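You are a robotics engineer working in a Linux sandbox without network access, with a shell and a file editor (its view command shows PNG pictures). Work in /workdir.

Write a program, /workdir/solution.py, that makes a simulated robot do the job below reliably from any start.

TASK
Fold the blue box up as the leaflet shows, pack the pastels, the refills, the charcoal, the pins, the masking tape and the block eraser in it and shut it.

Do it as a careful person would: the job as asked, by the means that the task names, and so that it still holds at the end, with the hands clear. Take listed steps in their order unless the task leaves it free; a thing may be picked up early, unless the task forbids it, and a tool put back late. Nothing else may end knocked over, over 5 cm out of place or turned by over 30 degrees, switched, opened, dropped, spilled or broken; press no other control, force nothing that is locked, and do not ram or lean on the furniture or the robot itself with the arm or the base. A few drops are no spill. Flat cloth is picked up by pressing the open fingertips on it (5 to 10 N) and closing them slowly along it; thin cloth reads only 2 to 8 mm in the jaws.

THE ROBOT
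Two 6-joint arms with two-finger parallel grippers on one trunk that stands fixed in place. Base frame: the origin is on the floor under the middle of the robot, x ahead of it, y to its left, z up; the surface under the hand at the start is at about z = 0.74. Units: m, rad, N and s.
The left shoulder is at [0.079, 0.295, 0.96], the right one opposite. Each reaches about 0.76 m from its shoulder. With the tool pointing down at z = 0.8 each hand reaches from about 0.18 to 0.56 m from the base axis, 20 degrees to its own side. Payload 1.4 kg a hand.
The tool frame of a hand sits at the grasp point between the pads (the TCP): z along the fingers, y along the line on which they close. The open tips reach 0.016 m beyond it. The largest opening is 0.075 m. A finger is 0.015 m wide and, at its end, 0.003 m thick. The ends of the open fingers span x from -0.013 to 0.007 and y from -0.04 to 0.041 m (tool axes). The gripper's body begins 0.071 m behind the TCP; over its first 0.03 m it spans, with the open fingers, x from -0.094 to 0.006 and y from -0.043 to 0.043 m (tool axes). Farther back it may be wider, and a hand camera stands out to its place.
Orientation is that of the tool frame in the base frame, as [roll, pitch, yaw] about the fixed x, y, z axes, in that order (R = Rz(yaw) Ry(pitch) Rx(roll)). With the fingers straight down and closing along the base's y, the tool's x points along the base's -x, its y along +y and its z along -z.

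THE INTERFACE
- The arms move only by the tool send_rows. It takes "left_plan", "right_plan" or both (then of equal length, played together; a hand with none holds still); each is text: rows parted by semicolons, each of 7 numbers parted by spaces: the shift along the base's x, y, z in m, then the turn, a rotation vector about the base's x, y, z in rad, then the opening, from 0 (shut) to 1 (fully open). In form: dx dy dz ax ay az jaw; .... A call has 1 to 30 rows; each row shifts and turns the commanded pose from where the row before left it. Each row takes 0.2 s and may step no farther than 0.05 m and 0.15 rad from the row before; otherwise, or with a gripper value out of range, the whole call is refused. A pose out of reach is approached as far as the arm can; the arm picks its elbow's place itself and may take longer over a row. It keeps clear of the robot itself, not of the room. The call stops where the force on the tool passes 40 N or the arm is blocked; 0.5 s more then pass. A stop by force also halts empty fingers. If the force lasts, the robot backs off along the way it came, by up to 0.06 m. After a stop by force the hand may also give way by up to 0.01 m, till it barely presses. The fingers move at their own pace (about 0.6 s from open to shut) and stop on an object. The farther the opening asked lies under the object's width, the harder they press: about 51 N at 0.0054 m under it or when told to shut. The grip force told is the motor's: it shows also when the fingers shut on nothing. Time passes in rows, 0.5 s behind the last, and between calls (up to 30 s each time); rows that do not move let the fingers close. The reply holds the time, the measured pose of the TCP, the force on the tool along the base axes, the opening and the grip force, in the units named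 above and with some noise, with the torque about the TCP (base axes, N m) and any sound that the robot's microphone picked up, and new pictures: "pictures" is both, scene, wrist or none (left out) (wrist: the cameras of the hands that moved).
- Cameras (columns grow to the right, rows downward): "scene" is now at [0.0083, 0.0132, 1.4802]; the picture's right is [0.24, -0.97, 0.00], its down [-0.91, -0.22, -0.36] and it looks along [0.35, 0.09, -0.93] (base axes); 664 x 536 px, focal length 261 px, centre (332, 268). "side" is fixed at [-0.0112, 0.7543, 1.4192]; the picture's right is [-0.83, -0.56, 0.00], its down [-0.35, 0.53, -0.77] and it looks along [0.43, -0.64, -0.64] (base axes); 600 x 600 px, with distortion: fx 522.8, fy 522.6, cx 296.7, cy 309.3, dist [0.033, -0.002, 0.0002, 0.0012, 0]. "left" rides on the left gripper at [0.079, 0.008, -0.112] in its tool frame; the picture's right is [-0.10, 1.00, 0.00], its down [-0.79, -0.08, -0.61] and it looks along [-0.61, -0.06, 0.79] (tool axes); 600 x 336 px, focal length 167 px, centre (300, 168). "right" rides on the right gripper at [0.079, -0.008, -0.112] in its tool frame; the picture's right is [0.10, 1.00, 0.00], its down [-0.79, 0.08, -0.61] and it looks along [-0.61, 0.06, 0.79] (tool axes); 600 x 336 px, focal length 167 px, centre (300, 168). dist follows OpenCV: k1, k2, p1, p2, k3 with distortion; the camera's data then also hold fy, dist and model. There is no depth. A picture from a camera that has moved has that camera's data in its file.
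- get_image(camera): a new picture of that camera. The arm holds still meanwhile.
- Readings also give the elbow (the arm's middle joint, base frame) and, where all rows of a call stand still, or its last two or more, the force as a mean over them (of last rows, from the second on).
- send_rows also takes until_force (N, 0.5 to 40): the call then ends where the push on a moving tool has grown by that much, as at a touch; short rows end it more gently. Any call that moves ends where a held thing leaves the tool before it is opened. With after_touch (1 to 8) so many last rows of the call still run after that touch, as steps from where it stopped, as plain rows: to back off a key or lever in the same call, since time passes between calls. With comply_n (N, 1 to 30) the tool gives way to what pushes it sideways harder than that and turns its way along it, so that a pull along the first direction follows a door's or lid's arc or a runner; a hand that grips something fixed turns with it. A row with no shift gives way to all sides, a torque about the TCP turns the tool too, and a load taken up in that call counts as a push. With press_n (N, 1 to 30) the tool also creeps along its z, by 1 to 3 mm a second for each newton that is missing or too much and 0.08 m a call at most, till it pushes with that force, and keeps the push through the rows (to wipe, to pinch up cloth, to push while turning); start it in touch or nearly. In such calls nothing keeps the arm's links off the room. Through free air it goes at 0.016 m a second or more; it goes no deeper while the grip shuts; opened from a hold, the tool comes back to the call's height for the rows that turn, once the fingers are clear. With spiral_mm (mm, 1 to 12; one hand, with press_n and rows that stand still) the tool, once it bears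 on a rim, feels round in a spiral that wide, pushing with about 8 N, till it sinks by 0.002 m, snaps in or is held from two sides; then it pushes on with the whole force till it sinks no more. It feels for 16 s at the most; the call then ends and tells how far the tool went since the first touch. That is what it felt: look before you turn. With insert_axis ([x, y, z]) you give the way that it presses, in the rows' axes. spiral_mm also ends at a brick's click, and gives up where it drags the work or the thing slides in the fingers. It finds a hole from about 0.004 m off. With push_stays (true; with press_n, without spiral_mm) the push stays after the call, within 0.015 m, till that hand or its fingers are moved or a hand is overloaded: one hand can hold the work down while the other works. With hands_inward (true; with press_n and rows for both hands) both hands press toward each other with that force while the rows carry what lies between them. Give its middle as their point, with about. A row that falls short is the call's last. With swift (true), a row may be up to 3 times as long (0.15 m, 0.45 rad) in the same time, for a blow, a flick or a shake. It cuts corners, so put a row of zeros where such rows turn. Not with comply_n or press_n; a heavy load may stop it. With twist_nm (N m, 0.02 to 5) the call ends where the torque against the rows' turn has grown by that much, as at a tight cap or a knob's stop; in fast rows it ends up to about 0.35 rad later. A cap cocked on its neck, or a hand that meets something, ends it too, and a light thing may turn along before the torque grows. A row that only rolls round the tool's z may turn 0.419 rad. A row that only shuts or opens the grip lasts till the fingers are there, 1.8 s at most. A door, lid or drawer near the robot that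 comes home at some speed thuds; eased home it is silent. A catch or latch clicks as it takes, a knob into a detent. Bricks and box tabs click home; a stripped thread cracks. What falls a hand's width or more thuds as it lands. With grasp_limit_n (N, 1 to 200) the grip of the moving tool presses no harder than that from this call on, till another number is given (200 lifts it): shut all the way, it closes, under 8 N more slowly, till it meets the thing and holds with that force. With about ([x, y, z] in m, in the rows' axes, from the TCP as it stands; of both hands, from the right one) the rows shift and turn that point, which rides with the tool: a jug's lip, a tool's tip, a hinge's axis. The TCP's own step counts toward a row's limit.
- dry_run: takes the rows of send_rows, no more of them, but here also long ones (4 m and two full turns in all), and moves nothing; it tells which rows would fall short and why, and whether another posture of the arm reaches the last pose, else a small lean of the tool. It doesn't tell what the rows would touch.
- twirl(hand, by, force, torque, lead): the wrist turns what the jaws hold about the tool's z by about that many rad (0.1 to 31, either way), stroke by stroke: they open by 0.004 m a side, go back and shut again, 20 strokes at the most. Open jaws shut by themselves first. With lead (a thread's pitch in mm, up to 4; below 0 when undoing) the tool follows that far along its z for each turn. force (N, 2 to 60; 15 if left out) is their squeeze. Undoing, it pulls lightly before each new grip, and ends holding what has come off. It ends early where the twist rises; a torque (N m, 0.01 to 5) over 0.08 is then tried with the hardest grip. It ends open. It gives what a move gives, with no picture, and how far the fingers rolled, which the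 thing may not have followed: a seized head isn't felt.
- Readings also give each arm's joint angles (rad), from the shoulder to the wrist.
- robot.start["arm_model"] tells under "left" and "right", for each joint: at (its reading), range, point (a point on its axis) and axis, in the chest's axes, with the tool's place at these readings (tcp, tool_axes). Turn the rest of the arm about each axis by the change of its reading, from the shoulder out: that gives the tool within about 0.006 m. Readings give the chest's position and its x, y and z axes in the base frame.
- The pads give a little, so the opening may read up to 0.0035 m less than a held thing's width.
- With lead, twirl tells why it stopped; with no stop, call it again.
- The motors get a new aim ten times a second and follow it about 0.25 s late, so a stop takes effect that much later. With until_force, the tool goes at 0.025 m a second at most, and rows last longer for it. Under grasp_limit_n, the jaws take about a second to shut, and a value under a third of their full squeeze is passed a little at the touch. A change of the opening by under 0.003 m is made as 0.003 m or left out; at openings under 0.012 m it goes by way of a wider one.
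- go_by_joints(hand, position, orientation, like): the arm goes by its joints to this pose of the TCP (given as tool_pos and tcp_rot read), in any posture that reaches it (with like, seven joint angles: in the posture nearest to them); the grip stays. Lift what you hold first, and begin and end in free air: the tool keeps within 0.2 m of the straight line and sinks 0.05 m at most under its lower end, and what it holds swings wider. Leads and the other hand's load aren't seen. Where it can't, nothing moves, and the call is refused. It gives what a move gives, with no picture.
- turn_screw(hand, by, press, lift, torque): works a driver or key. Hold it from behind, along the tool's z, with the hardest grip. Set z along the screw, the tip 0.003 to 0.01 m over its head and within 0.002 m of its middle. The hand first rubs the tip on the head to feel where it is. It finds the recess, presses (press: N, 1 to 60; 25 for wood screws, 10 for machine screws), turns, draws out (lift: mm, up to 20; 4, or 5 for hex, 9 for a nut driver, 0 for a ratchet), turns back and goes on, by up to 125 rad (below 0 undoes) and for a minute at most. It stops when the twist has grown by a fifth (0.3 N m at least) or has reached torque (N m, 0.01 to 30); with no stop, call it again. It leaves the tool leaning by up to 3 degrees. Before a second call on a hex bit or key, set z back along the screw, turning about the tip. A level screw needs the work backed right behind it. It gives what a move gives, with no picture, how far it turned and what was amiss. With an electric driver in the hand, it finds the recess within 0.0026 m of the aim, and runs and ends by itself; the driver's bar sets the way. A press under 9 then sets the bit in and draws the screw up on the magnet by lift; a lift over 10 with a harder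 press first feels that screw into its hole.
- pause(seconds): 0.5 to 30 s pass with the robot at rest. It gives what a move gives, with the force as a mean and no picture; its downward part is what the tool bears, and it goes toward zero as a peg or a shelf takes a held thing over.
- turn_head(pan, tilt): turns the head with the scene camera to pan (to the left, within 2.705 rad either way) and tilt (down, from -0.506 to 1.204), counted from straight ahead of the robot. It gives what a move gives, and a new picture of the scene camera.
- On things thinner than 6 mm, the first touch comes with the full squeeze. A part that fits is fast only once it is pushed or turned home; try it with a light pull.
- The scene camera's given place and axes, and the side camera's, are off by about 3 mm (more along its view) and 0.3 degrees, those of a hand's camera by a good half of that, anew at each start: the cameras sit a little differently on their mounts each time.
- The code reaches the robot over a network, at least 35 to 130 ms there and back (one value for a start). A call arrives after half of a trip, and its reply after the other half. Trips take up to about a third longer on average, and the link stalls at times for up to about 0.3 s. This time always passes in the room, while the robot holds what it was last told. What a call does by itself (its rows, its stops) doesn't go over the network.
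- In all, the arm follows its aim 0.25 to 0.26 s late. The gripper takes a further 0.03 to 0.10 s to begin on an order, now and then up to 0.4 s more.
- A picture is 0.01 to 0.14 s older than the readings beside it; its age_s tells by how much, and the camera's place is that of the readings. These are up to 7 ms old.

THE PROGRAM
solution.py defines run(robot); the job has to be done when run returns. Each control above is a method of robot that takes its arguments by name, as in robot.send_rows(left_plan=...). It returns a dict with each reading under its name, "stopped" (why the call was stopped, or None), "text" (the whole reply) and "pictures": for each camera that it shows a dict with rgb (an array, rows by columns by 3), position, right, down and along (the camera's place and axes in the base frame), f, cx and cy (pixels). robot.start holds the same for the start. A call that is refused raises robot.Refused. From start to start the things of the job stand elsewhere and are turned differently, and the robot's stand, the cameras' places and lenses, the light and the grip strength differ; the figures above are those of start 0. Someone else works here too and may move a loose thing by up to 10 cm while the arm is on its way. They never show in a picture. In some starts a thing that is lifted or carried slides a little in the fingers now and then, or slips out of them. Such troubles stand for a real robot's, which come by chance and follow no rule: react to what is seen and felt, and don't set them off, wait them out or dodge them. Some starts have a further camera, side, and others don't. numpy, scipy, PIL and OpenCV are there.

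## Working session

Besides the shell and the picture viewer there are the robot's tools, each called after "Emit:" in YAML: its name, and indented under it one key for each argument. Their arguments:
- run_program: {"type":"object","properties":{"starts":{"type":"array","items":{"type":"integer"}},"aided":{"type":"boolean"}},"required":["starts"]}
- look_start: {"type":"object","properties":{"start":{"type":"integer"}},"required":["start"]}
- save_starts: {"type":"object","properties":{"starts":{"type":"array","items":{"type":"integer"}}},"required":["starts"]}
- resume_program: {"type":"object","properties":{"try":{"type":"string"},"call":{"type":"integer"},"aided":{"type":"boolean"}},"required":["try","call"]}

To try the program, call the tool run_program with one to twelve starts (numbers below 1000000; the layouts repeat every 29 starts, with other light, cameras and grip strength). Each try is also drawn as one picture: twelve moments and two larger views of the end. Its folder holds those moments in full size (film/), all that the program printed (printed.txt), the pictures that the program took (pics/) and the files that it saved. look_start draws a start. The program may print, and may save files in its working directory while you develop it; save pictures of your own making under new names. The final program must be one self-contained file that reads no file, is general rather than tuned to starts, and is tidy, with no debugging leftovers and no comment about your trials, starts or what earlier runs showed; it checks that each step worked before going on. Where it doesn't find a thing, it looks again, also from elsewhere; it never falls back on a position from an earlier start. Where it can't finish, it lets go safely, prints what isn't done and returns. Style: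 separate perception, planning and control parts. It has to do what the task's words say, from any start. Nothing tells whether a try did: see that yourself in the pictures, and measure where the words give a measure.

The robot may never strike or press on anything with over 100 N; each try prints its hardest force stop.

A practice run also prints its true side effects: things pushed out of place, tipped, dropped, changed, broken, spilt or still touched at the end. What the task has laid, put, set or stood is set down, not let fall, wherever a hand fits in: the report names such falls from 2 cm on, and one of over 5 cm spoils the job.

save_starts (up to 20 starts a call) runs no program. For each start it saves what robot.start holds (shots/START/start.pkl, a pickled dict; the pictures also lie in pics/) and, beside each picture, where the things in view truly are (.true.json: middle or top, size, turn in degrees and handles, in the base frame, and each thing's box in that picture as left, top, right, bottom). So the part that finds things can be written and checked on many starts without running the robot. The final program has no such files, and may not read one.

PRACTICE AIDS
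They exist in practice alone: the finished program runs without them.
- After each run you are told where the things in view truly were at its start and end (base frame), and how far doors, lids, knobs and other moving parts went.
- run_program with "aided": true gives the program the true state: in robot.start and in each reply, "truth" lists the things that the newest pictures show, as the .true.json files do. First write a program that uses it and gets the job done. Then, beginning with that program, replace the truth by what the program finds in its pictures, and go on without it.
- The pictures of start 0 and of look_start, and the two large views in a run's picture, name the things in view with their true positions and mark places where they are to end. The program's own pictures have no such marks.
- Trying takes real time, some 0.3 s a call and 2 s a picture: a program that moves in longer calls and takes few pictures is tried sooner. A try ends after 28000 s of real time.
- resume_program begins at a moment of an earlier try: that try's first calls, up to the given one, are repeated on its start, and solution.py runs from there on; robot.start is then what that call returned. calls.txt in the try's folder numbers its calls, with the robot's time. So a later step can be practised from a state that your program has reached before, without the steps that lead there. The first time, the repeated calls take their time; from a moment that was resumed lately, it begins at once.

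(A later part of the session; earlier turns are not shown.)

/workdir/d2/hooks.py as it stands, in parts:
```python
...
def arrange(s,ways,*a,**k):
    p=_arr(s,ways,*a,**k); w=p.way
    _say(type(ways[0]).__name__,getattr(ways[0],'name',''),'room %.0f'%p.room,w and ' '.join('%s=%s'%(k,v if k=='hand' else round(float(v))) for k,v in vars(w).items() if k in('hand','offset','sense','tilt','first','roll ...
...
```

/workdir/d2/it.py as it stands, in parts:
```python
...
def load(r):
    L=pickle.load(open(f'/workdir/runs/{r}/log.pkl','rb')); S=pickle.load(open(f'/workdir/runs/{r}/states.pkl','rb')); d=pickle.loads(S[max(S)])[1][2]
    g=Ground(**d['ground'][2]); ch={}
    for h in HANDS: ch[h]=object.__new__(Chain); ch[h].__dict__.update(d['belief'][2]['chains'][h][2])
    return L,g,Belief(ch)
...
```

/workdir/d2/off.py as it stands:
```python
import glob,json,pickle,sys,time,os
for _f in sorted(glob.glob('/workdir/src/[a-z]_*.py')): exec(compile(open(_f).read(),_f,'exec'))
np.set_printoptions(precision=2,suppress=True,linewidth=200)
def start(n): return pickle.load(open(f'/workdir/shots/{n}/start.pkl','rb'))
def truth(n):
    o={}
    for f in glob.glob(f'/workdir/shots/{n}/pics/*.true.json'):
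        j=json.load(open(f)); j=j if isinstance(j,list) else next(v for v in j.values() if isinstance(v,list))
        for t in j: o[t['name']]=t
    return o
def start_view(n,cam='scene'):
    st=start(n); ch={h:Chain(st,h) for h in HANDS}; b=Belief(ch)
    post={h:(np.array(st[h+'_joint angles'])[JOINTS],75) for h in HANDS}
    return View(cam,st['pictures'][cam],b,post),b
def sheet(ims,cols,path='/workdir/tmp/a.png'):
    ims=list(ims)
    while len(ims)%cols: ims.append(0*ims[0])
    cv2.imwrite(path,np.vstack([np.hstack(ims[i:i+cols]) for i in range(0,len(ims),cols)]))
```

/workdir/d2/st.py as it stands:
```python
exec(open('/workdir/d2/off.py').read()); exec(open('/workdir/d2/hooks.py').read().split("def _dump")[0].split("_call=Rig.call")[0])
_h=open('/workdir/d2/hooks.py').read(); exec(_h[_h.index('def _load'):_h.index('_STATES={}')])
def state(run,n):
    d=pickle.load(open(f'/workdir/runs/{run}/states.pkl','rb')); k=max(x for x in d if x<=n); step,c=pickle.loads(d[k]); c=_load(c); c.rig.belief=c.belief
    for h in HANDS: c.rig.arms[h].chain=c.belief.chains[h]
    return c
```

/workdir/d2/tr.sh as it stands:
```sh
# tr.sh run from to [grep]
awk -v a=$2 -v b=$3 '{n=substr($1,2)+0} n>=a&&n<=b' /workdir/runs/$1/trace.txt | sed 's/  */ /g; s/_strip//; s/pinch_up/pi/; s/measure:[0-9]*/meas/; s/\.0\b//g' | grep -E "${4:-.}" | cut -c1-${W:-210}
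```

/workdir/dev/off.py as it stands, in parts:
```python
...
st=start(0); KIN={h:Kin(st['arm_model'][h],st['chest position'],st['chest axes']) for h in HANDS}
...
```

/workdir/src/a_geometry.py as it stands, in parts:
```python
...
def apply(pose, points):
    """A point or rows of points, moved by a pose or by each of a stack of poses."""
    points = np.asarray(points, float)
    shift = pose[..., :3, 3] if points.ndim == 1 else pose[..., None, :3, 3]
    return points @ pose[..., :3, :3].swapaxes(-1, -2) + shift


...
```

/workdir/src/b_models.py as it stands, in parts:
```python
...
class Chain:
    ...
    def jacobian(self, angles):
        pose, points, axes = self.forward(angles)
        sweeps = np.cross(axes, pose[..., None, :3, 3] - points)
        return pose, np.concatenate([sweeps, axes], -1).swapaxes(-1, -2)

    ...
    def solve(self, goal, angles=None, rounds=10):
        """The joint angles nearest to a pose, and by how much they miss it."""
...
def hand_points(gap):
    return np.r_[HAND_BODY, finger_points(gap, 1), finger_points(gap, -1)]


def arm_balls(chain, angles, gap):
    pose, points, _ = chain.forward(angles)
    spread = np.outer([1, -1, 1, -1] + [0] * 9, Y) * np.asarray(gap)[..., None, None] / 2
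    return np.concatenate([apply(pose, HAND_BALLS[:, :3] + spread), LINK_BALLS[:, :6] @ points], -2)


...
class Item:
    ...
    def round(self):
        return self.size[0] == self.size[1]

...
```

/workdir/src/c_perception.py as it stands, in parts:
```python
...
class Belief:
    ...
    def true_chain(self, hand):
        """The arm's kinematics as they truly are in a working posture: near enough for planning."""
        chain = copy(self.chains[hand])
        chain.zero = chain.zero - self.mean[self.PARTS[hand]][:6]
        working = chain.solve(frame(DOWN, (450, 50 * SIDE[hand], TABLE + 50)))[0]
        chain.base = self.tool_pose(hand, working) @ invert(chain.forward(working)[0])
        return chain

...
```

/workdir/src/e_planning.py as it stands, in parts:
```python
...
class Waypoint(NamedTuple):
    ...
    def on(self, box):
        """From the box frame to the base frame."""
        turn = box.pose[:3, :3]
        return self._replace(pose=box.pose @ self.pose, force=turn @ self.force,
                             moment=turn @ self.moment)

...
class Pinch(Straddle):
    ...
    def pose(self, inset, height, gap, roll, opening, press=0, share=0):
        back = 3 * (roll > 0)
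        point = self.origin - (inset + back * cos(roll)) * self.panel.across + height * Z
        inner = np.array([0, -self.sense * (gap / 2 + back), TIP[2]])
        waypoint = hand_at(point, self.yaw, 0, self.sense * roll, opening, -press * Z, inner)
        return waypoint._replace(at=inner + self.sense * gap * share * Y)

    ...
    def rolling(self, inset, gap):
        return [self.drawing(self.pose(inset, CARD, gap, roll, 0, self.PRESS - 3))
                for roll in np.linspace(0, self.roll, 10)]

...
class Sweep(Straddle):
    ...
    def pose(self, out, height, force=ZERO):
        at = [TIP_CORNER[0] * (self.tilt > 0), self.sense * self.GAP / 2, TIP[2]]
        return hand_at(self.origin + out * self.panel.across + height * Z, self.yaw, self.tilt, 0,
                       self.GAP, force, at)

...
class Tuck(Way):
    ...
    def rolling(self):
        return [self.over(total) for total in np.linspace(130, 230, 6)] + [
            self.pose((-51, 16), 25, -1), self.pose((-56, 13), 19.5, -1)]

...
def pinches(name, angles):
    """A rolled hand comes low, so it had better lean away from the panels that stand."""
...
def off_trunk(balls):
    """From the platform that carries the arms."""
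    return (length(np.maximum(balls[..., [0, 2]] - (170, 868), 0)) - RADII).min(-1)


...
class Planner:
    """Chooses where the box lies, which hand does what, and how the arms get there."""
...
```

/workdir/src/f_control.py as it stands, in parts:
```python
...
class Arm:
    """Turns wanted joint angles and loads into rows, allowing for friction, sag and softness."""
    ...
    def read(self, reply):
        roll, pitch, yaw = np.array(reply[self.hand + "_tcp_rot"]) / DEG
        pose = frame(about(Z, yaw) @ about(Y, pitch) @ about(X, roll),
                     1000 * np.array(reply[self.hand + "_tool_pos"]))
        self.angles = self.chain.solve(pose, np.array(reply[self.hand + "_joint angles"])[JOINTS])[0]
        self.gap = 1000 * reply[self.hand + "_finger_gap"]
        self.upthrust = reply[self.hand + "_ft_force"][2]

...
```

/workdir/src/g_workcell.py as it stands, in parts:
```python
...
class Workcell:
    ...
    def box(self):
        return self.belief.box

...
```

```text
truly, at the end (base frame, m): blue box middle [0.367, -0.092, 0.741], turned 0.0 degrees; pastels middle [0.319, -0.072, 0.751], turned 0.0 degrees; blue box inside top [0.367, -0.09, 0.743], turned 0.0 degrees; refills middle [0.409, -0.109, 0.751], turned -1.0 degrees; charcoal middle [0.324, -0.12, 0.751], turned 0.0 degrees; pins middle [0.421, -0.065, 0.751], turned -97.0 degrees; masking tape middle [0.383, -0.048, 0.752], turned 91.0 degrees; block eraser middle [0.407, -0.134, 0.751], turned 1.0 degrees; cork pad middle [0.356, -0.379, 0.742], turned -91.0 degrees; felt pad middle [0.388, 0.276, 0.742], turned 88.0 degrees; blue box left front ear middle [0.299, -0.163, 0.765], turned to 89.6 degrees (shut 90.0, open 0.0); blue box wall top middle [0.366, -0.163, 0.788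], turned to 91.1 degrees (shut 90.0, open 0.0); rocker button middle [0.53, -0.53, 0.748], turned -90.0 degrees; blue box front wall middle [0.366, -0.167, 0.765], turned to 89.4 degrees (shut 90.0, open 0.0); blue box inner wall middle [0.366, -0.159, 0.765], turned to 88.0 degrees (shut 90.0, open 0.0); blue box lid flap middle [0.367, -0.155, 0.768], turned to 86.4 degrees (shut 90.0, open 0.0)
truly, parts that move: blue box left front ear turns from 90 (shut) to 0 (open) degrees: -0 at the start, -30.9 to 146.1 on the way, 89.6 at the end; blue box inner wall turns from 90 (shut) to 0 (open) degrees: 0 at the start, 0 to 112.1 on the way, 88 at the end; blue box wall top turns from 90 (shut) to 0 (open) degrees: -0 at the start, -0.9 to 92.3 on the way, 91.1 at the end; blue box front wall turns from 90 (shut) to 0 (open) degrees: -0 at the start, -1 to 90.5 on the way, 89.4 at the end; blue box left back ear turns from 90 (shut) to 0 (open) degrees: 0 at the start, -31.5 to 156.6 on the way, 89.7 at the end; blue box left side turns from 90 (shut) to 0 (open) degrees: 0 at the start, 0 to 149.1 on the way, 89.7 at the end; blue box left lid wing turns from 90 (shut) to 0 (open) degrees: 0 at the start, 0 to 150.9 on the way, 87.8 at the end; blue box lid turns from 90 (shut) to 0 (open) degrees: 0 at the start, -0.2 to 95.1 on the way, 93.2 at the end
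| 0@12 pi:5 pi:8 pi:19 sw:85 | 1@79 pi:-0 pi:7 pi:21 sw:84 sw:85 | 2@167 <l:83 sw:88 | 3@193 <l:86 | 4@198 tu:84 | 5@217 tu:84 | 6@237 tu:90 | 7@269 [Trouble stopped in row 2 (right hand): the force on the tool passed ] tu:-7 tu:88 | 8@320 pi:8 pi:13 pi:21 cr:33,70/46,4/28 tu:90,107/75,23/104 pr:90 | 9@470 pi:19 sw:72 | 10@505 pi:10 pi:23 sw:88 | 11@569 pi:17 sw:89 | 12@604 | 13@607 pas:+0-1 y2 | 14@624 ref:+3-1 y2 | 15@642 cha:-0+0 y2 | 16@661 pin:-6-0 y0 | 17@681 mas:+2+0 y0 | 18@702 blo:-2-0 y0 | 19@722 <l:87 | 20@725 <l:89 | 21@727 | 22@732 <l:90 <l:87 li:15,-1 pu:38,1 | 23@773 cl:89,96 pr:94 pr:95 | 24@844 | END@847 t=1814 cpu=229

start 218: the program ran to its end; ended at 1508 s after 742 calls; force stops 1, the hardest at 55 N; side effects: none; picture: runs/139_start218/film.png
truly, at the start (base frame, m): blue box middle [0.461, -0.035, 0.741], turned 5.0 degrees; pastels middle [0.296, 0.383, 0.753], turned -89.0 degrees; blue box inside top [0.461, -0.033, 0.743], turned 5.0 degrees; refills middle [0.513, -0.319, 0.753], turned -76.0 degrees; charcoal middle [0.381, 0.378, 0.753], turned -99.0 degrees; pins middle [0.597, -0.304, 0.753], turned -86.0 degrees; masking tape middle [0.466, 0.373, 0.754], turned -90.0 degrees; block eraser middle [0.681, -0.289, 0.753], turned -77.0 degrees; blue box left lid wing middle [0.334, 0.147, 0.741], turned to 0.0 degrees (shut 90.0, open 0.0); blue box lid middle [0.443, 0.155, 0.741], turned to 0.0 degrees (shut 90.0, open 0.0); blue box lid flap middle [0.435, 0.242, 0.741], turned to 0.0 degrees (shut 90.0, open 0.0); blue box left back ear middle [0.333, 0.051, 0.741], turned to 0.0 degrees (shut 90.0, open 0.0); blue box back wall middle [0.452, 0.063, 0.741], turned to -0.0 degrees (shut 90.0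, open 0.0); blue box right lid wing middle [0.552, 0.168, 0.741], turned to 0.0 degrees (shut 90.0, open 0.0); felt pad middle [0.381, 0.378, 0.742], turned -93.0 degrees; blue box left side middle [0.342, -0.046, 0.741], turned to 0.0 degrees (shut 90.0, open 0.0)
truly, at the end (base frame, m): blue box middle [0.393, -0.072, 0.741], turned -2.0 degrees; pastels middle [0.346, -0.046, 0.751], turned -2.0 degrees; blue box inside top [0.393, -0.07, 0.743], turned -2.0 degrees; charcoal middle [0.352, -0.099, 0.751], turned -3.0 degrees; pins middle [0.458, -0.047, 0.751], turned -88.0 degrees; masking tape middle [0.416, -0.028, 0.752], turned 118.0 degrees; block eraser middle [0.434, -0.105, 0.751], turned -2.0 degrees; felt pad middle [0.381, 0.378, 0.742], turned -93.0 degrees; blue box left front ear middle [0.323, -0.14, 0.765], turned to 89.6 degrees (shut 90.0, open 0.0); blue box wall top middle [0.39, -0.143, 0.788], turned to 90.8 degrees (shut 90.0, open 0.0); blue box front wall middle [0.39, -0.146, 0.765], turned to 89.4 degrees (shut 90.0, open 0.0); blue box inner wall middle [0.39, -0.139, 0.765], turned to 88.3 degrees (shut 90.0, open 0.0); blue box lid flap middle [0.39, -0.134, 0.77], turned to 86.9 degrees (shut 90.0, open 0.0); rocker button middle [0.58, -0.43, 0.748], turned -90.0 degrees; square button middle [0.58, -0.485, 0.748], turned -90.0 degrees; handset back shell middle [0.553, -0.64, 0.75], turned -90.0 degrees
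truly, parts that move: blue box left lid wing turns from 90 (shut) to 0 (open) degrees: 0 at the start, 0 to 150.7 on the way, 87.7 at the end; blue box lid turns from 90 (shut) to 0 (open) degrees: 0 at the start, -0.4 to 94.6 on the way, 92.6 at the end; blue box lid flap turns from 90 (shut) to 0 (open) degrees: 0 at the start, 0 to 143.7 on the way, 86.9 at the end; blue box left back ear turns from 90 (shut) to 0 (open) degrees: 0 at the start, -24.9 to 157.1 on the way, 89.4 at the end; blue box back wall turns from 90 (shut) to 0 (open) degrees: -0 at the start, -0.9 to 90.6 on the way, 87.3 at the end; blue box right lid wing turns from 90 (shut) to 0 (open) degrees: 0 at the start, 0 to 151.2 on the way, 88.2 at the end; blue box left side turns from 90 (shut) to 0 (open) degrees: 0 at the start, 0 to 146.7 on the way, 89.7 at the end; blue box left front ear turns from 90 (shut) to 0 (open) degrees: -0 at the start, -24.5 to 146.2 on the way, 89.6 at the end
| 0@12 pi:17 sw:87 | 1@90 pi:16 sw:84 sw:87 | 2@151 <l:85 | 3@154 <l:87 | 4@157 tu:84 | 5@177 tu:84 | 6@196 tu:90 | 7@214 tu:87 | 8@234 pi:13/10 pi:24 cr:26,43/21,27/46 [Trouble stopped in row 15 (right hand): the force on the tool passed] tu:56,30/23,50/58 cr:44/38,6/46,57/24 tu:91,113/79,32/100 pr:90 | 9@380 pi:17 sw:76 | 10@413 pi:17 sw:88 | 11@461 pi:15 sw:90 | 12@496 | 13@499 pas:+3+1 y1 | 14@518 ref:+4-1 y1 | 15@537 cha:+6-2 y1 | 16@559 pin:+4+0 y0 | 17@580 mas:+6-1 y0 | 18@600 [Trouble the block eraser is no longer between the fingers] blo:-1+13 y2 | 19@627 <l:88 | 20@630 <l:90 | 21@632 | 22@634 <l:90 <l:87 li:14,-2 pu:36,2 | 23@673 cl:90,104/93 pr:87/94 pr:105/93 | 24@739 | END@742 t=1508 cpu=146

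start 305: the program ran to its end; ended at 1597 s after 749 calls; force stops 0; side effects: none; picture: runs/139_start305/film.png
truly, at the start (base frame, m): blue box middle [0.461, -0.035, 0.741], turned 5.0 degrees; pastels middle [0.296, 0.383, 0.753], turned -89.0 degrees; blue box inside top [0.461, -0.033, 0.743], turned 5.0 degrees; refills middle [0.513, -0.318, 0.753], turned -76.0 degrees; charcoal middle [0.381, 0.378, 0.753], turned -99.0 degrees; pins middle [0.597, -0.304, 0.753], turned -86.0 degrees; masking tape middle [0.466, 0.373, 0.754], turned -90.0 degrees; block eraser middle [0.681, -0.289, 0.753], turned -77.0 degrees; blue box left lid wing middle [0.334, 0.147, 0.741], turned to 0.0 degrees (shut 90.0, open 0.0); blue box left back ear middle [0.333, 0.051, 0.741], turned to 0.0 degrees (shut 90.0, open 0.0); blue box lid middle [0.443, 0.155, 0.741], turned to 0.0 degrees (shut 90.0, open 0.0); blue box back wall middle [0.452, 0.063, 0.741], turned to -0.0 degrees (shut 90.0, open 0.0); blue box lid flap middle [0.435, 0.242, 0.741], turned to 0.0 degrees (shut 90.0, open 0.0); blue box left side middle [0.342, -0.046, 0.741], turned to 0.0 degrees (shut 90.0, open 0.0); blue box right lid wing middle [0.552, 0.168, 0.741], turned to 0.0 degrees (shut 90.0, open 0.0); handset back shell middle [0.553, -0.64, 0.75], turned -90.0 degrees
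truly, at the end (base frame, m): blue box middle [0.38, -0.071, 0.741], turned -7.0 degrees; pastels middle [0.335, -0.045, 0.751], turned -7.0 degrees; blue box inside top [0.38, -0.069, 0.743], turned -7.0 degrees; refills middle [0.422, -0.083, 0.751], turned -7.0 degrees; charcoal middle [0.337, -0.094, 0.751], turned -7.0 degrees; pins middle [0.438, -0.05, 0.751], turned 146.0 degrees; masking tape middle [0.396, -0.029, 0.752], turned -98.0 degrees; block eraser middle [0.418, -0.115, 0.754], turned -6.0 degrees; felt pad middle [0.381, 0.378, 0.742], turned -93.0 degrees; blue box wall top middle [0.371, -0.141, 0.789], turned to 89.4 degrees (shut 90.0, open 0.0); blue box left front ear middle [0.304, -0.133, 0.765], turned to 89.6 degrees (shut 90.0, open 0.0); blue box front wall middle [0.371, -0.144, 0.765], turned to 89.4 degrees (shut 90.0, open 0.0); blue box inner wall middle [0.372, -0.137, 0.765], turned to 89.8 degrees (shut 90.0, open 0.0); blue box lid flap middle [0.372, -0.133, 0.767], turned to 86.1 degrees (shut 90.0, open 0.0); rocker button middle [0.58, -0.43, 0.748], turned -90.0 degrees; square button middle [0.58, -0.485, 0.748], turned -90.0 degrees
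truly, parts that move: blue box left lid wing turns from 90 (shut) to 0 (open) degrees: 0 at the start, 0 to 155.4 on the way, 90.2 at the end; blue box left back ear turns from 90 (shut) to 0 (open) degrees: 0 at the start, -27.8 to 156.5 on the way, 89.5 at the end; blue box lid turns from 90 (shut) to 0 (open) degrees: 0 at the start, -0.5 to 95.2 on the way, 93.5 at the end; blue box back wall turns from 90 (shut) to 0 (open) degrees: -0 at the start, -0.8 to 90.6 on the way, 87.5 at the end; blue box lid flap turns from 90 (shut) to 0 (open) degrees: 0 at the start, 0 to 136.8 on the way, 86.1 at the end; blue box left side turns from 90 (shut) to 0 (open) degrees: 0 at the start, 0 to 148.2 on the way, 89.7 at the end; blue box right lid wing turns from 90 (shut) to 0 (open) degrees: 0 at the start, 0 to 152.2 on the way, 88.6 at the end; blue box left front ear turns from 90 (shut) to 0 (open) degrees: -0 at the start, -27.8 to 145.8 on the way, 89.6 at the end
| 0@12 pi:29/17 sw:19 sw:88 | 1@98 pi:3 pi:14 pi:28 sw:88/85 | 2@165 <l:85 | 3@170 <l:86 | 4@172 tu:84 | 5@192 tu:84 | 6@213 tu:90 | 7@231 tu:89 | 8@252 pi:5 pi:17 cr:27,68/44,10/35 tu:90,114/72,52/107 pr:90 | 9@373 pi:20 sw:73 | 10@406 pi:9 pi:20 sw:90 | 11@457 pi:18 sw:90 | 12@491 | 13@494 pas:+4-1 y2 | 14@514 ref:+1-1 y0 | 15@535 cha:+3-1 y0 | 16@557 pin:-6+0 y0 | 17@577 mas:-1-0 y0 | 18@597 blo:+1+9 y1 | 19@618 <l:90 | 20@624 <l:89 | 21@627 | 22@632 <l:90 <l:88 li:13,-2 pu:37,2 | 23@673 cl:89,95 pr:92/95 pr:97/94 | 24@746 | END@749 t=1597 cpu=144

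start 306: the program ran to its end; ended at 1781 s after 840 calls; force stops 1, the hardest at 52 N; side effects: none; picture: runs/139_start306/film.png
truly, at the start (base frame, m): blue box middle [0.465, -0.056, 0.741], turned -19.0 degrees; pastels middle [0.431, 0.383, 0.753], turned -84.0 degrees; blue box inside top [0.465, -0.054, 0.743], turned -19.0 degrees; refills middle [0.592, -0.382, 0.753], turned 81.0 degrees; charcoal middle [0.516, 0.386, 0.753], turned -94.0 degrees; pins middle [0.509, -0.364, 0.753], turned 71.0 degrees; masking tape middle [0.601, 0.389, 0.754], turned -85.0 degrees; block eraser middle [0.427, -0.345, 0.753], turned 80.0 degrees; blue box inner wall middle [0.415, -0.198, 0.741], turned to 0.0 degrees (shut 90.0, open 0.0); blue box left front ear middle [0.319, -0.11, 0.741], turned to -0.0 degrees (shut 90.0, open 0.0); blue box wall top middle [0.424, -0.173, 0.741], turned to -0.0 degrees (shut 90.0, open 0.0); blue box front wall middle [0.433, -0.148, 0.741], turned to -0.0 degrees (shut 90.0, open 0.0); blue box left side middle [0.351, -0.016, 0.741], turned to 0.0 degrees (shut 90.0, open 0.0); blue box right front ear middle [0.545, -0.19, 0.741], turned to -0.0 degrees (shut 90.0, open 0.0); blue box left back ear middle [0.384, 0.076, 0.741], turned to 0.0 degrees (shut 90.0, open 0.0); blue box left lid wing middle [0.425, 0.163, 0.741], turned to 0.0 degrees (shut 90.0, open 0.0)
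truly, at the end (base frame, m): blue box middle [0.357, -0.087, 0.741], turned -3.0 degrees; pastels middle [0.311, -0.061, 0.751], turned -3.0 degrees; blue box inside top [0.357, -0.086, 0.743], turned -3.0 degrees; refills middle [0.394, -0.104, 0.751], turned 177.0 degrees; charcoal middle [0.314, -0.113, 0.751], turned -3.0 degrees; pins middle [0.417, -0.061, 0.751], turned 68.0 degrees; masking tape middle [0.373, -0.044, 0.752], turned -89.0 degrees; block eraser middle [0.397, -0.13, 0.751], turned 174.0 degrees; blue box wall top middle [0.353, -0.158, 0.788], turned to 91.9 degrees (shut 90.0, open 0.0); cork pad middle [0.509, -0.364, 0.742], turned 77.0 degrees; felt pad middle [0.516, 0.386, 0.742], turned -88.0 degrees; blue box left front ear middle [0.286, -0.155, 0.765], turned to 89.6 degrees (shut 90.0, open 0.0); blue box front wall middle [0.353, -0.162, 0.765], turned to 89.4 degrees (shut 90.0, open 0.0); blue box inner wall middle [0.354, -0.154, 0.765], turned to 87.2 degrees (shut 90.0, open 0.0); blue box lid flap middle [0.354, -0.15, 0.77], turned to 87.0 degrees (shut 90.0, open 0.0); blue box right front ear middle [0.421, -0.161, 0.765], turned to 89.6 degrees (shut 90.0, open 0.0)
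truly, parts that move: blue box inner wall turns from 90 (shut) to 0 (open) degrees: 0 at the start, -13.5 to 117 on the way, 87.2 at the end; blue box left front ear turns from 90 (shut) to 0 (open) degrees: -0 at the start, -27.9 to 145.8 on the way, 89.6 at the end; blue box wall top turns from 90 (shut) to 0 (open) degrees: -0 at the start, -3 to 93.3 on the way, 91.9 at the end; blue box front wall turns from 90 (shut) to 0 (open) degrees: -0 at the start, -0.1 to 90.5 on the way, 89.4 at the end; blue box left side turns from 90 (shut) to 0 (open) degrees: 0 at the start, 0 to 148.4 on the way, 89.7 at the end; blue box right front ear turns from 90 (shut) to 0 (open) degrees: -0 at the start, -26.2 to 145.2 on the way, 89.6 at the end; blue box left back ear turns from 90 (shut) to 0 (open) degrees: 0 at the start, -28.4 to 157 on the way, 90.4 at the end; blue box left lid wing turns from 90 (shut) to 0 (open) degrees: 0 at the start, 0 to 154.9 on the way, 90.2 at the end
| 0@12 pi:32/18 sw:15 sw:88 | 1@101 pi:18 sw:85 | 2@133 <l:86 | 3@138 <l:85 sw:89 | 4@163 tu:84 | 5@184 tu:84 | 6@204 tu:91 | 7@221 tu:86 tu:89 | 8@261 pi:6 pi:18 cr:16/24,81/1,101/63 [Trouble stopped in row 15 (right hand): the force on the tool passed] tu:38/44,37/1,24/60 cr:44,46,25 tu:58/51,6/47,106/64 cr:36/30,23/50,41/20 tu:90,9/75,102 pr:90 | 9@493 pi:20 sw:76 | 10@526 pi:19 sw:90 | 11@573 pi:19 sw:87 | 12@608 | 13@611 pas:+3+1 y0 | 14@629 ref:-1-2 y1 | 15@647 cha:+5-1 y0 | 16@666 pin:-1+1 y0 | 17@684 mas:+1+1 y0 | 18@703 blo:+1+0 y2 | 19@721 <l:91 | 20@724 <l:86 | 21@726 | 22@728 <l:90 <l:90 li:14,-1 pu:35,2 | 23@770 cl:89,95 pr:88/95 pr:93 | 24@837 | END@840 t=1781 cpu=172

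start 307: the program ran to its end; ended at 1580 s after 743 calls; force stops 0; side effects: none; picture: runs/139_start307/film.png
truly, at the start (base frame, m): blue box middle [0.427, -0.032, 0.741], turned -19.0 degrees; pastels middle [0.414, 0.355, 0.753], turned -94.0 degrees; blue box inside top [0.427, -0.031, 0.743], turned -19.0 degrees; refills middle [0.405, -0.332, 0.753], turned 138.0 degrees; charcoal middle [0.499, 0.342, 0.753], turned -104.0 degrees; pins middle [0.343, -0.391, 0.753], turned 127.0 degrees; masking tape middle [0.583, 0.33, 0.754], turned -95.0 degrees; block eraser middle [0.281, -0.45, 0.753], turned 137.0 degrees; blue box inner wall middle [0.378, -0.175, 0.741], turned to 0.0 degrees (shut 90.0, open 0.0); blue box wall top middle [0.386, -0.15, 0.741], turned to -0.0 degrees (shut 90.0, open 0.0); blue box front wall middle [0.395, -0.125, 0.741], turned to -0.0 degrees (shut 90.0, open 0.0); blue box left front ear middle [0.281, -0.088, 0.741], turned to -0.0 degrees (shut 90.0, open 0.0); blue box right front ear middle [0.508, -0.166, 0.741], turned to -0.0 degrees (shut 90.0, open 0.0); blue box left side middle [0.313, 0.006, 0.741], turned to 0.0 degrees (shut 90.0, open 0.0); cork pad middle [0.343, -0.391, 0.742], turned 133.0 degrees; blue box right side middle [0.54, -0.071, 0.741], turned to 0.0 degrees (shut 90.0, open 0.0)
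truly, at the end (base frame, m): blue box middle [0.372, -0.065, 0.741], turned -12.0 degrees; pastels middle [0.332, -0.035, 0.751], turned -12.0 degrees; blue box inside top [0.372, -0.063, 0.743], turned -12.0 degrees; refills middle [0.409, -0.087, 0.751], turned 167.0 degrees; charcoal middle [0.325, -0.083, 0.751], turned -12.0 degrees; pins middle [0.433, -0.052, 0.751], turned 116.0 degrees; masking tape middle [0.396, -0.025, 0.752], turned 13.0 degrees; block eraser middle [0.405, -0.115, 0.751], turned -10.0 degrees; cork pad middle [0.343, -0.391, 0.742], turned 134.0 degrees; felt pad middle [0.499, 0.342, 0.742], turned -98.0 degrees; rocker button middle [0.53, -0.48, 0.748], turned -90.0 degrees; blue box wall top middle [0.357, -0.134, 0.789], turned to 88.3 degrees (shut 90.0, open 0.0); square button middle [0.53, -0.535, 0.748], turned -90.0 degrees; blue box front wall middle [0.356, -0.137, 0.765], turned to 89.4 degrees (shut 90.0, open 0.0); blue box left front ear middle [0.291, -0.119, 0.765], turned to 89.6 degrees (shut 90.0, open 0.0); blue box inner wall middle [0.357, -0.13, 0.766], turned to 90.9 degrees (shut 90.0, open 0.0)
truly, parts that move: blue box inner wall turns from 90 (shut) to 0 (open) degrees: 0 at the start, 0 to 113.6 on the way, 90.9 at the end; blue box wall top turns from 90 (shut) to 0 (open) degrees: -0 at the start, -3.1 to 89.9 on the way, 88.3 at the end; blue box front wall turns from 90 (shut) to 0 (open) degrees: -0 at the start, -0.3 to 90.5 on the way, 89.4 at the end; blue box left front ear turns from 90 (shut) to 0 (open) degrees: -0 at the start, -40.6 to 145.7 on the way, 89.6 at the end; blue box right front ear turns from 90 (shut) to 0 (open) degrees: -0 at the start, -21 to 146 on the way, 89.6 at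 the end; blue box left side turns from 90 (shut) to 0 (open) degrees: 0 at the start, 0 to 151.6 on the way, 89.7 at the end; blue box right side turns from 90 (shut) to 0 (open) degrees: 0 at the start, 0 to 145.4 on the way, 89.2 at the end; blue box left lid wing turns from 90 (shut) to 0 (open) degrees: 0 at the start, 0 to 151.1 on the way, 87.9 at the end
| 0@12 pi:14 pi:21 sw:85 sw:90 | 1@89 pi:17 sw:82 sw:88 | 2@160 <l:89 | 3@166 <l:87 | 4@171 tu:84 | 5@189 tu:84 | 6@209 tu:90 | 7@227 tu:87 | 8@246 pi:6 pi:17 cr:27,67/45,18/37 tu:90,108/73,74/106 pr:91 | 9@368 pi:19 sw:75 | 10@402 pi:12 pi:21 sw:88 | 11@449 pi:16 sw:90 | 12@485 | 13@488 pas:+4-1 y0 | 14@505 ref:-0-0 y0 | 15@525 cha:+4-1 y3 | 16@543 pin:-5-2 y0 | 17@562 mas:+3+2 y0 | 18@581 blo:+1+1 y0 | 19@602 <l:88 | 20@605 <l:90 | 21@607 | 22@631 <l:90 <l:87 li:13,-1 pu:36,3 | 23@672 cl:88,100/94 pr:91/95 pr:91 | 24@740 | END@743 t=1580 cpu=155
```

```bash
cd /workdir; for s in 242 271 300 329; do grep -B5 -A1 'STOP pi.*force' runs/139_start$s/trace.txt | sed 's/  */ /g' | cut -c1-190; echo; done; grep -n "" solution.py | sed -n '/def pinch_up/,+12p' | cut -c1-110
```

```text
#539 => @515 sweep_over ('near wing', 152, 5) box 392,-61,-10 (err -5.2,3.2,0.9) nw=88/89
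#539 STEP 11 fold the far lid wing
#539 Pinch far wing room 20 hand=left cost=8 offset=0 sense=-1 roll=37 
#541 see pinch_up:2704 l 116/117 box 392,-62,-10 (err -4.7,1.5,0.8) 
#544 touch pinch_up:2706 l -0.1 -> -0.0 mount [-0.5 -1.6 0.9] F 8
#548 STOP pinch_up:2710 stopped in row 10 (left hand): the force on the tool passed its limit at 42 N (the readings are from
#548 TROUBLE Trouble stopped in row 10 (left hand): the force on the tool passed its limit at 42 N (t

#508 => @485 sweep_over ('near wing', 152, 5) box 380,-64,-10 (err -2.8,5.7,0.4) nw=87/86
#508 STEP 11 fold the far lid wing
#508 Pinch far wing room 20 hand=left cost=0 offset=0 sense=1 roll=44 
#510 see pinch_up:2704 l 158/178 box 383,-64,-10 (err -0.4,5.7,0.2) 
#512 touch pinch_up:2706 l 0.7 -> 0.2 mount [ 0.3 0.1 -1.6] F 7
#516 STOP pinch_up:2710 stopped in row 10 (left hand): the force on the tool passed its limit at 43 N (the readings are from
#516 TROUBLE Trouble stopped in row 10 (left hand): the force on the tool passed its limit at 43 N (t

#564 => @539 sweep_over ('near wing', 157, 5) box 408,-74,-3 (err -5.0,2.7,0.0) nw=92/93
#564 STEP 11 fold the far lid wing
#564 Pinch far wing room 19 hand=left cost=2 offset=-15 sense=1 roll=44 
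#566 see pinch_up:2704 l 162/164 box 408,-75,-3 (err -4.6,1.9,-0.4) 
#569 touch pinch_up:2706 l 0.5 -> 0.1 mount [ 2.1 0.8 -2.5] F 7
#573 STOP pinch_up:2710 stopped in row 10 (left hand): the force on the tool passed its limit at 46 N (the readings are from
#573 TROUBLE Trouble stopped in row 10 (left hand): the force on the tool passed its limit at 46 N (t

#576 => @552 sweep_over ('near wing', 152, 5) box 374,-73,-11 (err -2.3,1.7,-0.3) nw=91/91
#576 STEP 11 fold the far lid wing
#576 Pinch far wing room 20 hand=left cost=0 offset=0 sense=1 roll=44 
#578 see pinch_up:2704 l 157/176 box 376,-74,-11 (err -0.4,1.2,-0.4) 
#581 touch pinch_up:2706 l -0.2 -> -0.1 mount [0. 1.5 1.9] F 7
#585 STOP pinch_up:2710 stopped in row 10 (left hand): the force on the tool passed its limit at 42 N (the readings are from
#585 TROUBLE Trouble stopped in row 10 (left hand): the force on the tool passed its limit at 42 N (t

2701:def pinch_up(cell, name):
2702:    way = prepare(cell, pinches(name, cell.box.angles))
2703:    hand = way.hand
2704:    cell.approach(hand, way.above())
2705:    cell.place(hand, way.lowered(16), way.lowered(9))
2706:    cell.touch(hand, way.lowered(CARD))
2707:    cell.go(hand, way.lowered(CARD, way.PRESS), step=4)
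2708:    gap = cell.shut(hand, way.shut(), 15)
2709:    inset = way.inset(cell.tool(hand), gap)
2710:    cell.go(hand, *way.rolling(inset, gap), turn=0.14)
2711:    cell.go(hand, *way.leaving(inset, gap, cell.rig.arms[hand].gap), sudden=True, grasp_limit_n=200)
2712:    cell.belief.expect_angles({name: 15}, 8)
2713:
```

```bash
cd /workdir; W=170 bash d2/tr.sh 139_start305 597 632 'item|=>|STEP|Stow' | head -30; for s in 242 271 300 329 274 303 218 305 306 307; do echo -n "$s: "; grep 'see close_lid' runs/139_start$s/trace.txt | grep -o 'lid=[0-9/]*' | tr '\n' ' '; echo; done
```

```text
#597 item l masking tape 398,-17,742 y0 in 14,43 y8 true 397,-18,743 y-100 t0
#597 => @580 stow masking tape -1-0 y0
#597 STEP 18 pack the block eraser
#600 Stow room 20 hand=right cost=17 turn=90 tilt=30 grasp 90 t42 r0 s22 
#602 item r block eraser 680,-286,745 y-82 true 681,-289,745 y-77 t0
#606 item r block eraser 689,-294,745 y-150 true 681,-289,745 y-77 t0
#618 item r block eraser 417,-91,742 y-8 in 43,-30 y-1 true 418,-103,746 y-8 t90
#618 => @600 stow block eraser +1+9 y1
#618 STEP 19 check the near lid wing
#624 => @618 <lambda> () box 379,-57,-8 (err -0.9,0.9,0.1) nw=90/91
#624 STEP 20 check the far lid wing
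#627 => @624 <lambda> () box 379,-58,-8 (err -1.1,-0.1,-0) fw=89/89
#627 STEP 21 check the contents
#629 item l pastels 336,-33,742 y-8 in -44,20 y-0 true 337,-31,742 y-8 t0
#629 item l refills 423,-72,742 y-12 in 47,-7 y-4 true 423,-70,743 y-9 t0
#629 item l charcoal none true 337,-80,743 y-8 t0
#629 item l pins 439,-39,742 y0 in 59,28 y8 true 440,-39,742 y145 t0
#629 item l masking tape 396,-18,742 y0 in 14,43 y8 true 398,-18,743 y-100 t0
#629 item l block eraser none true 418,-103,746 y-8 t90
#632 item r charcoal 336,-78,742 y-8 in -39,-26 y-0 true 337,-80,743 y-8 t0
#632 item r block eraser 421,-101,742 y-8 in 48,-37 y-0 true 418,-103,746 y-8 t90
#632 STEP 22 raise the back wall
242: lid=75/70 lid=97 
271: lid=66/62 lid=69/64 lid=93 
300: lid=65/61 lid=70/64 lid=89 
329: lid=64/59 lid=74/68 lid=99 
274: lid=69/65 lid=96 
303: lid=68/65 lid=90 
218: lid=70/66 lid=98 
305: lid=69/66 lid=99 
306: lid=68/64 lid=91 
307: lid=69/66 lid=95 
```

```bash
cd /workdir; python3 - <<'E'
import pickle,cv2,numpy as np
L=pickle.load(open('runs/139_start329/log.pkl','rb'))
sc=[r for r in L if r['name']=='scene']; print([r['n'] for r in sc])
a=min(sc,key=lambda r:abs(r['n']-600)); b=[r for r in L if r['n']==578][0]; c=[r for r in L if r['n']>585][0]
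im=np.hstack([a['pic']['rgb'][:536,:664],np.vstack([cv2.resize(x['pic']['rgb'][::-1,::-1],(478,268)) for x in (b,c)])])
cv2.imwrite('tmp/w.png',im[...,::-1])
print([(n,t['centre'],t.get('size')) for n,t in a['truth'].items() if not n.startswith('blue')])
E
grep -n "^class Pinch" -A62 src/e_planning.py; sed -n '/^def pinches/,/^def /p' src/e_planning.py
```

```text
[3, 65, 115, 180, 253, 283, 298, 313, 328, 353, 539, 592, 609, 639, 641, 677, 696, 717, 736, 756, 873, 881, 914]
[('pastels', [0.362, 0.369, 0.753], [0.072, 0.04, 0.017]), ('refills', [0.41, -0.303, 0.753], [0.07, 0.02, 0.016]), ('charcoal', [0.441, 0.4, 0.753], [0.068, 0.028, 0.016]), ('pins', [0.495, -0.307, 0.753], [0.04, 0.04, 0.017]), ('masking tape', [0.52, 0.431, 0.754], [0.041, 0.041, 0.018]), ('block eraser', [0.58, -0.311, 0.753], [0.052, 0.022, 0.016]), ('felt pad', [0.441, 0.4, 0.742], [0.116, 0.26, 0.005]), ('cork pad', [0.495, -0.307, 0.742], [0.116, 0.26, 0.005])]
85:class Pinch(Straddle):
86-    """Lifts a flat panel: one finger presses inside its crease, the other takes up its edge."""
87-    roll: float
88-    INSET, PRESS, DRAW, LEVEL = 7, 23, 6, -3.2
89-
90-    def pose(self, inset, height, gap, roll, opening, press=0, share=0):
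91-        back = 3 * (roll > 0)
92-        point = self.origin - (inset + back * cos(roll)) * self.panel.across + height * Z
93-        inner = np.array([0, -self.sense * (gap / 2 + back), TIP[2]])
94-        waypoint = hand_at(point, self.yaw, 0, self.sense * roll, opening, -press * Z, inner)
95-        return waypoint._replace(at=inner + self.sense * gap * share * Y)
96-
97-    def above(self):
98-        return self.pose(10, HOVER, OPEN, 0, OPEN)
99-
100-    def lowered(self, height, press=0):
101-        gap = self.INSET + self.span + 9
102-        return self.pose(self.INSET, height, gap, self.LEVEL, gap, press, 0.45)
103-
104-    def drawing(self, waypoint):
105-        """With a pull that bears the outer finger harder on the edge."""
106-        return waypoint._replace(force=waypoint.force - self.DRAW * self.panel.across)
107-
108-    def shut(self):
109-        return self.drawing(self.pose(self.INSET - 1, CARD, self.INSET + self.span - 1, self.LEVEL, 0,
110-                                      self.PRESS, 0.45))
111-
112-    def inset(self, tool, gap):
113-        return (self.origin - apply(tool, [0, -self.sense * gap / 2, TIP[2]])) @ self.panel.across
114-
115-    def rolling(self, inset, gap):
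116-        return [self.drawing(self.pose(inset, CARD, gap, roll, 0, self.PRESS - 3))
117-                for roll in np.linspace(0, self.roll, 10)]
118-
119-    def leaving(self, inset, gap, held):
120-        """The fingers open wide only once the lower one is off the card."""
121-        return [self.pose(inset, 6, gap + 10, self.roll, held + 7)] * 3 + [
122-            self.pose(inset, 8, gap + 20, self.roll, OPEN), self.pose(15, 14, OPEN, 0, OPEN), self.above()]
123-
124-    def keys(self):
125-        return [self.above(), self.lowered(CARD), self.leaving(self.INSET, self.span + 7, 0)[3]]
126-
127-    def footing(self):
128-        return np.array([self.origin - 4 * self.panel.across])
129-
130-    def brinks(self):
131-        return np.array([self.origin + (self.span + 3) * self.panel.across])
132-
133-    def drift(self):
134-        return -16 * self.panel.across
135-
136-
137-@dataclass
138-class Sweep(Straddle):
139-    """Bends a lifted panel over, to a peak from which it springs back to upright."""
140-    tilt: float
141-    peak: float
142-    GAP = 45
143-
144-    def pose(self, out, height, force=ZERO):
145-        at = [TIP_CORNER[0] * (self.tilt > 0), self.sense * self.GAP / 2, TIP[2]]
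146-        return hand_at(self.origin + out * self.panel.across + height * Z, self.yaw, self.tilt, 0,
147-                       self.GAP, force, at)
def pinches(name, angles):
    """A rolled hand comes low, so it had better lean away from the panels that stand."""
    stride, found = PANELS[name].width / 4 if name in SIDES else 15, slabs([angles])
    ways = [Pinch(hand, 2 * abs(k) + 44 - roll, name, max(angles[name], 0), k * stride, sense, roll)
            for hand in HANDS for k in (0, -1, 1) for sense in (1, -1) for roll in (44, 37)]
    gaps = [off_card(apply(way.rolling(way.INSET, way.span)[-1].pose, PALM), found) for way in ways]
    return [replace(way, cost=way.cost + max(24 - gap, 0)) for way, gap in zip(ways, gaps)]


def sweeps(name, angle, peak):
```

View /workdir/tmp/w.png

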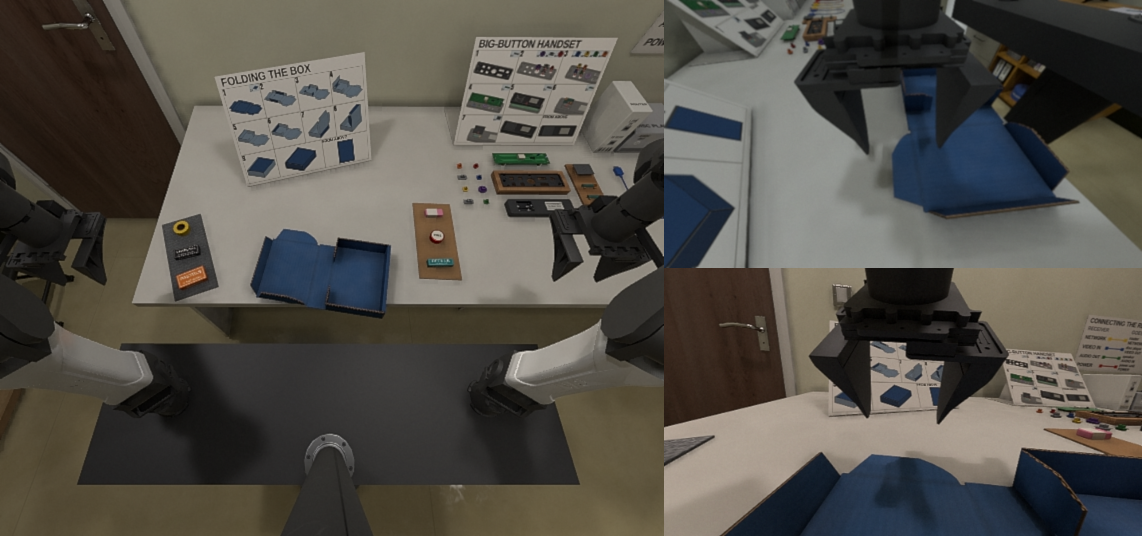

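```bash
cd /workdir; cat > tmp/pw.py <<'E'
exec(open('/workdir/d2/st.py').read())
for run,n in (('139_start329',576),('139_start242',539),('139_start271',508),('139_start300',564),('139_start274',469),('139_start306',573),('139_start307',449),('139_start303',569),('139_start218',461)):
    c=state(run,n); c.shunned=[]
    plan=Planner.arrange(c.planner,pinches('far wing',c.box.angles)); w=plan.way; box=plan.box
    wp=w.rolling(w.INSET,w.span+7)[-1].on(box); ch=c.belief.chains[w.hand]
    q=c.belief.true_chain(w.hand).solve(wp.pose)[0]; J=ch.jacobian(q)[1]
    balls=arm_balls(ch,q,20); hp=apply(wp.pose,hand_points(20))
    Ji=np.linalg.inv(J.T)
    print(run,w.hand,'box %.0f %.0f %.0f'%(box.x,box.y,box.yaw),'s',w.sense,'z',wp.pose[:3,2].round(2),'q',q.round(2),'xmax %.0f'%hp[:,0].max(),'trunk %.0f'%off_trunk(balls),'fric N',(abs(Ji[:3])@(Arm.PLAY*Arm.STIFFNESS)).round(0), 'lo',(q-ch.low).min().round(2),'hi',(ch.high-q).min().round(2))
E
python3 tmp/pw.py; awk '$1>=581 && $1<=587' runs/139_start329/calls.txt; grep -h 'FORCE\|STOP' runs/139_start*/trace.txt | grep -v 'left the tool' | cut -c1-160
```

```text
139_start329 left box 374 -73 -11 s 1 z [ 0.68 -0.14 -0.72] q [ 0.59  0.69  2.13 -0.48  1.79 -1.3 ] xmax 519 trunk 88 fric N [4. 3. 5.] lo 0.76 hi 0.93
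139_start242 left box 392 -61 -10 s -1 z [ 0.59 -0.11 -0.8 ] q [ 0.3   0.67  2.07 -0.31  1.58  1.65] xmax 539 trunk 89 fric N [5. 2. 5.] lo 1.23 hi 0.41
139_start271 left box 380 -64 -10 s 1 z [ 0.69 -0.12 -0.72] q [ 0.57  0.7   2.12 -0.47  1.78 -1.3 ] xmax 520 trunk 88 fric N [4. 3. 5.] lo 0.76 hi 0.93
139_start300 left box 408 -74 -3 s 1 z [ 0.69 -0.04 -0.72] q [ 0.54  0.71  2.09 -0.43  1.84 -1.23] xmax 527 trunk 87 fric N [4. 3. 5.] lo 0.83 hi 0.97
139_start274 left box 376 -77 -1 s 1 z [ 0.69 -0.02 -0.72] q [ 0.68  0.67  2.15 -0.39  2.05 -1.09] xmax 488 trunk 89 fric N [4. 4. 5.] lo 0.97 hi 0.9
139_start306 left box 370 -77 -3 s 1 z [ 0.69 -0.03 -0.72] q [ 0.63  0.68  2.14 -0.34  1.96 -1.12] xmax 486 trunk 88 fric N [4. 4. 5.] lo 0.94 hi 0.91
139_start307 left box 378 -56 -12 s 1 z [ 0.68 -0.15 -0.72] q [ 0.49  0.7   2.14 -0.46  1.75 -1.27] xmax 530 trunk 87 fric N [4. 3. 5.] lo 0.79 hi 0.92
139_start303 left box 383 -77 -1 s 1 z [ 0.69 -0.01 -0.72] q [ 0.68  0.69  2.11 -0.37  2.04 -1.09] xmax 494 trunk 88 fric N [4. 4. 5.] lo 0.96 hi 0.94
139_start218 left box 398 -58 -3 s 1 z [ 0.69 -0.03 -0.72] q [ 0.56  0.69  2.12 -0.4   1.89 -1.14] xmax 515 trunk 88 fric N [4. 3. 5.] lo 0.92 hi 0.94
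581 1230.8 s send_rows
582 1232.0 s send_rows
583 1233.5 s send_rows
584 1234.5 s send_rows
585 1237.4 s send_rows
586 1239.5 s send_rows
587 1243.7 s send_rows
#299 STOP tuck_strip:2815 stopped in row 15 (right hand): the force on the tool passed its limit at 55 N (the readings are fro
#470 FORCE pinch_up:2710 {'left': [-10.4, -0.9, 33.4], 'right': [1.6, -0.5, 1.0]}
#548 STOP pinch_up:2710 stopped in row 10 (left hand): the force on the tool passed its limit at 42 N (the readings are from
#516 STOP pinch_up:2710 stopped in row 10 (left hand): the force on the tool passed its limit at 43 N (the readings are from
#213 FORCE prepare:2692 {'left': [2.0, 0.9, 0.7], 'right': [-7.6, -8.8, 33.0]}
#214 STOP prepare:2692 stopped in row 2 (right hand): the force on the tool passed its limit at 48 N (the readings are from
#573 STOP pinch_up:2710 stopped in row 10 (left hand): the force on the tool passed its limit at 46 N (the readings are from
#285 STOP prepare:2692 stopped in row 2 (right hand): the force on the tool passed its limit at 45 N (the readings are from
#335 STOP tuck_strip:2815 stopped in row 15 (right hand): the force on the tool passed its limit at 52 N (the readings are fro
#460 FORCE tuck_strip:2822 {'left': [-0.3, -1.7, 12.6], 'right': [-2.1, -1.2, 33.4]}
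#397 STOP tuck_strip:2815 stopped in row 16 (right hand): the force on the tool passed its limit at 47 N (the readings are fro
#585 STOP pinch_up:2710 stopped in row 10 (left hand): the force on the tool passed its limit at 42 N (the readings are from
```

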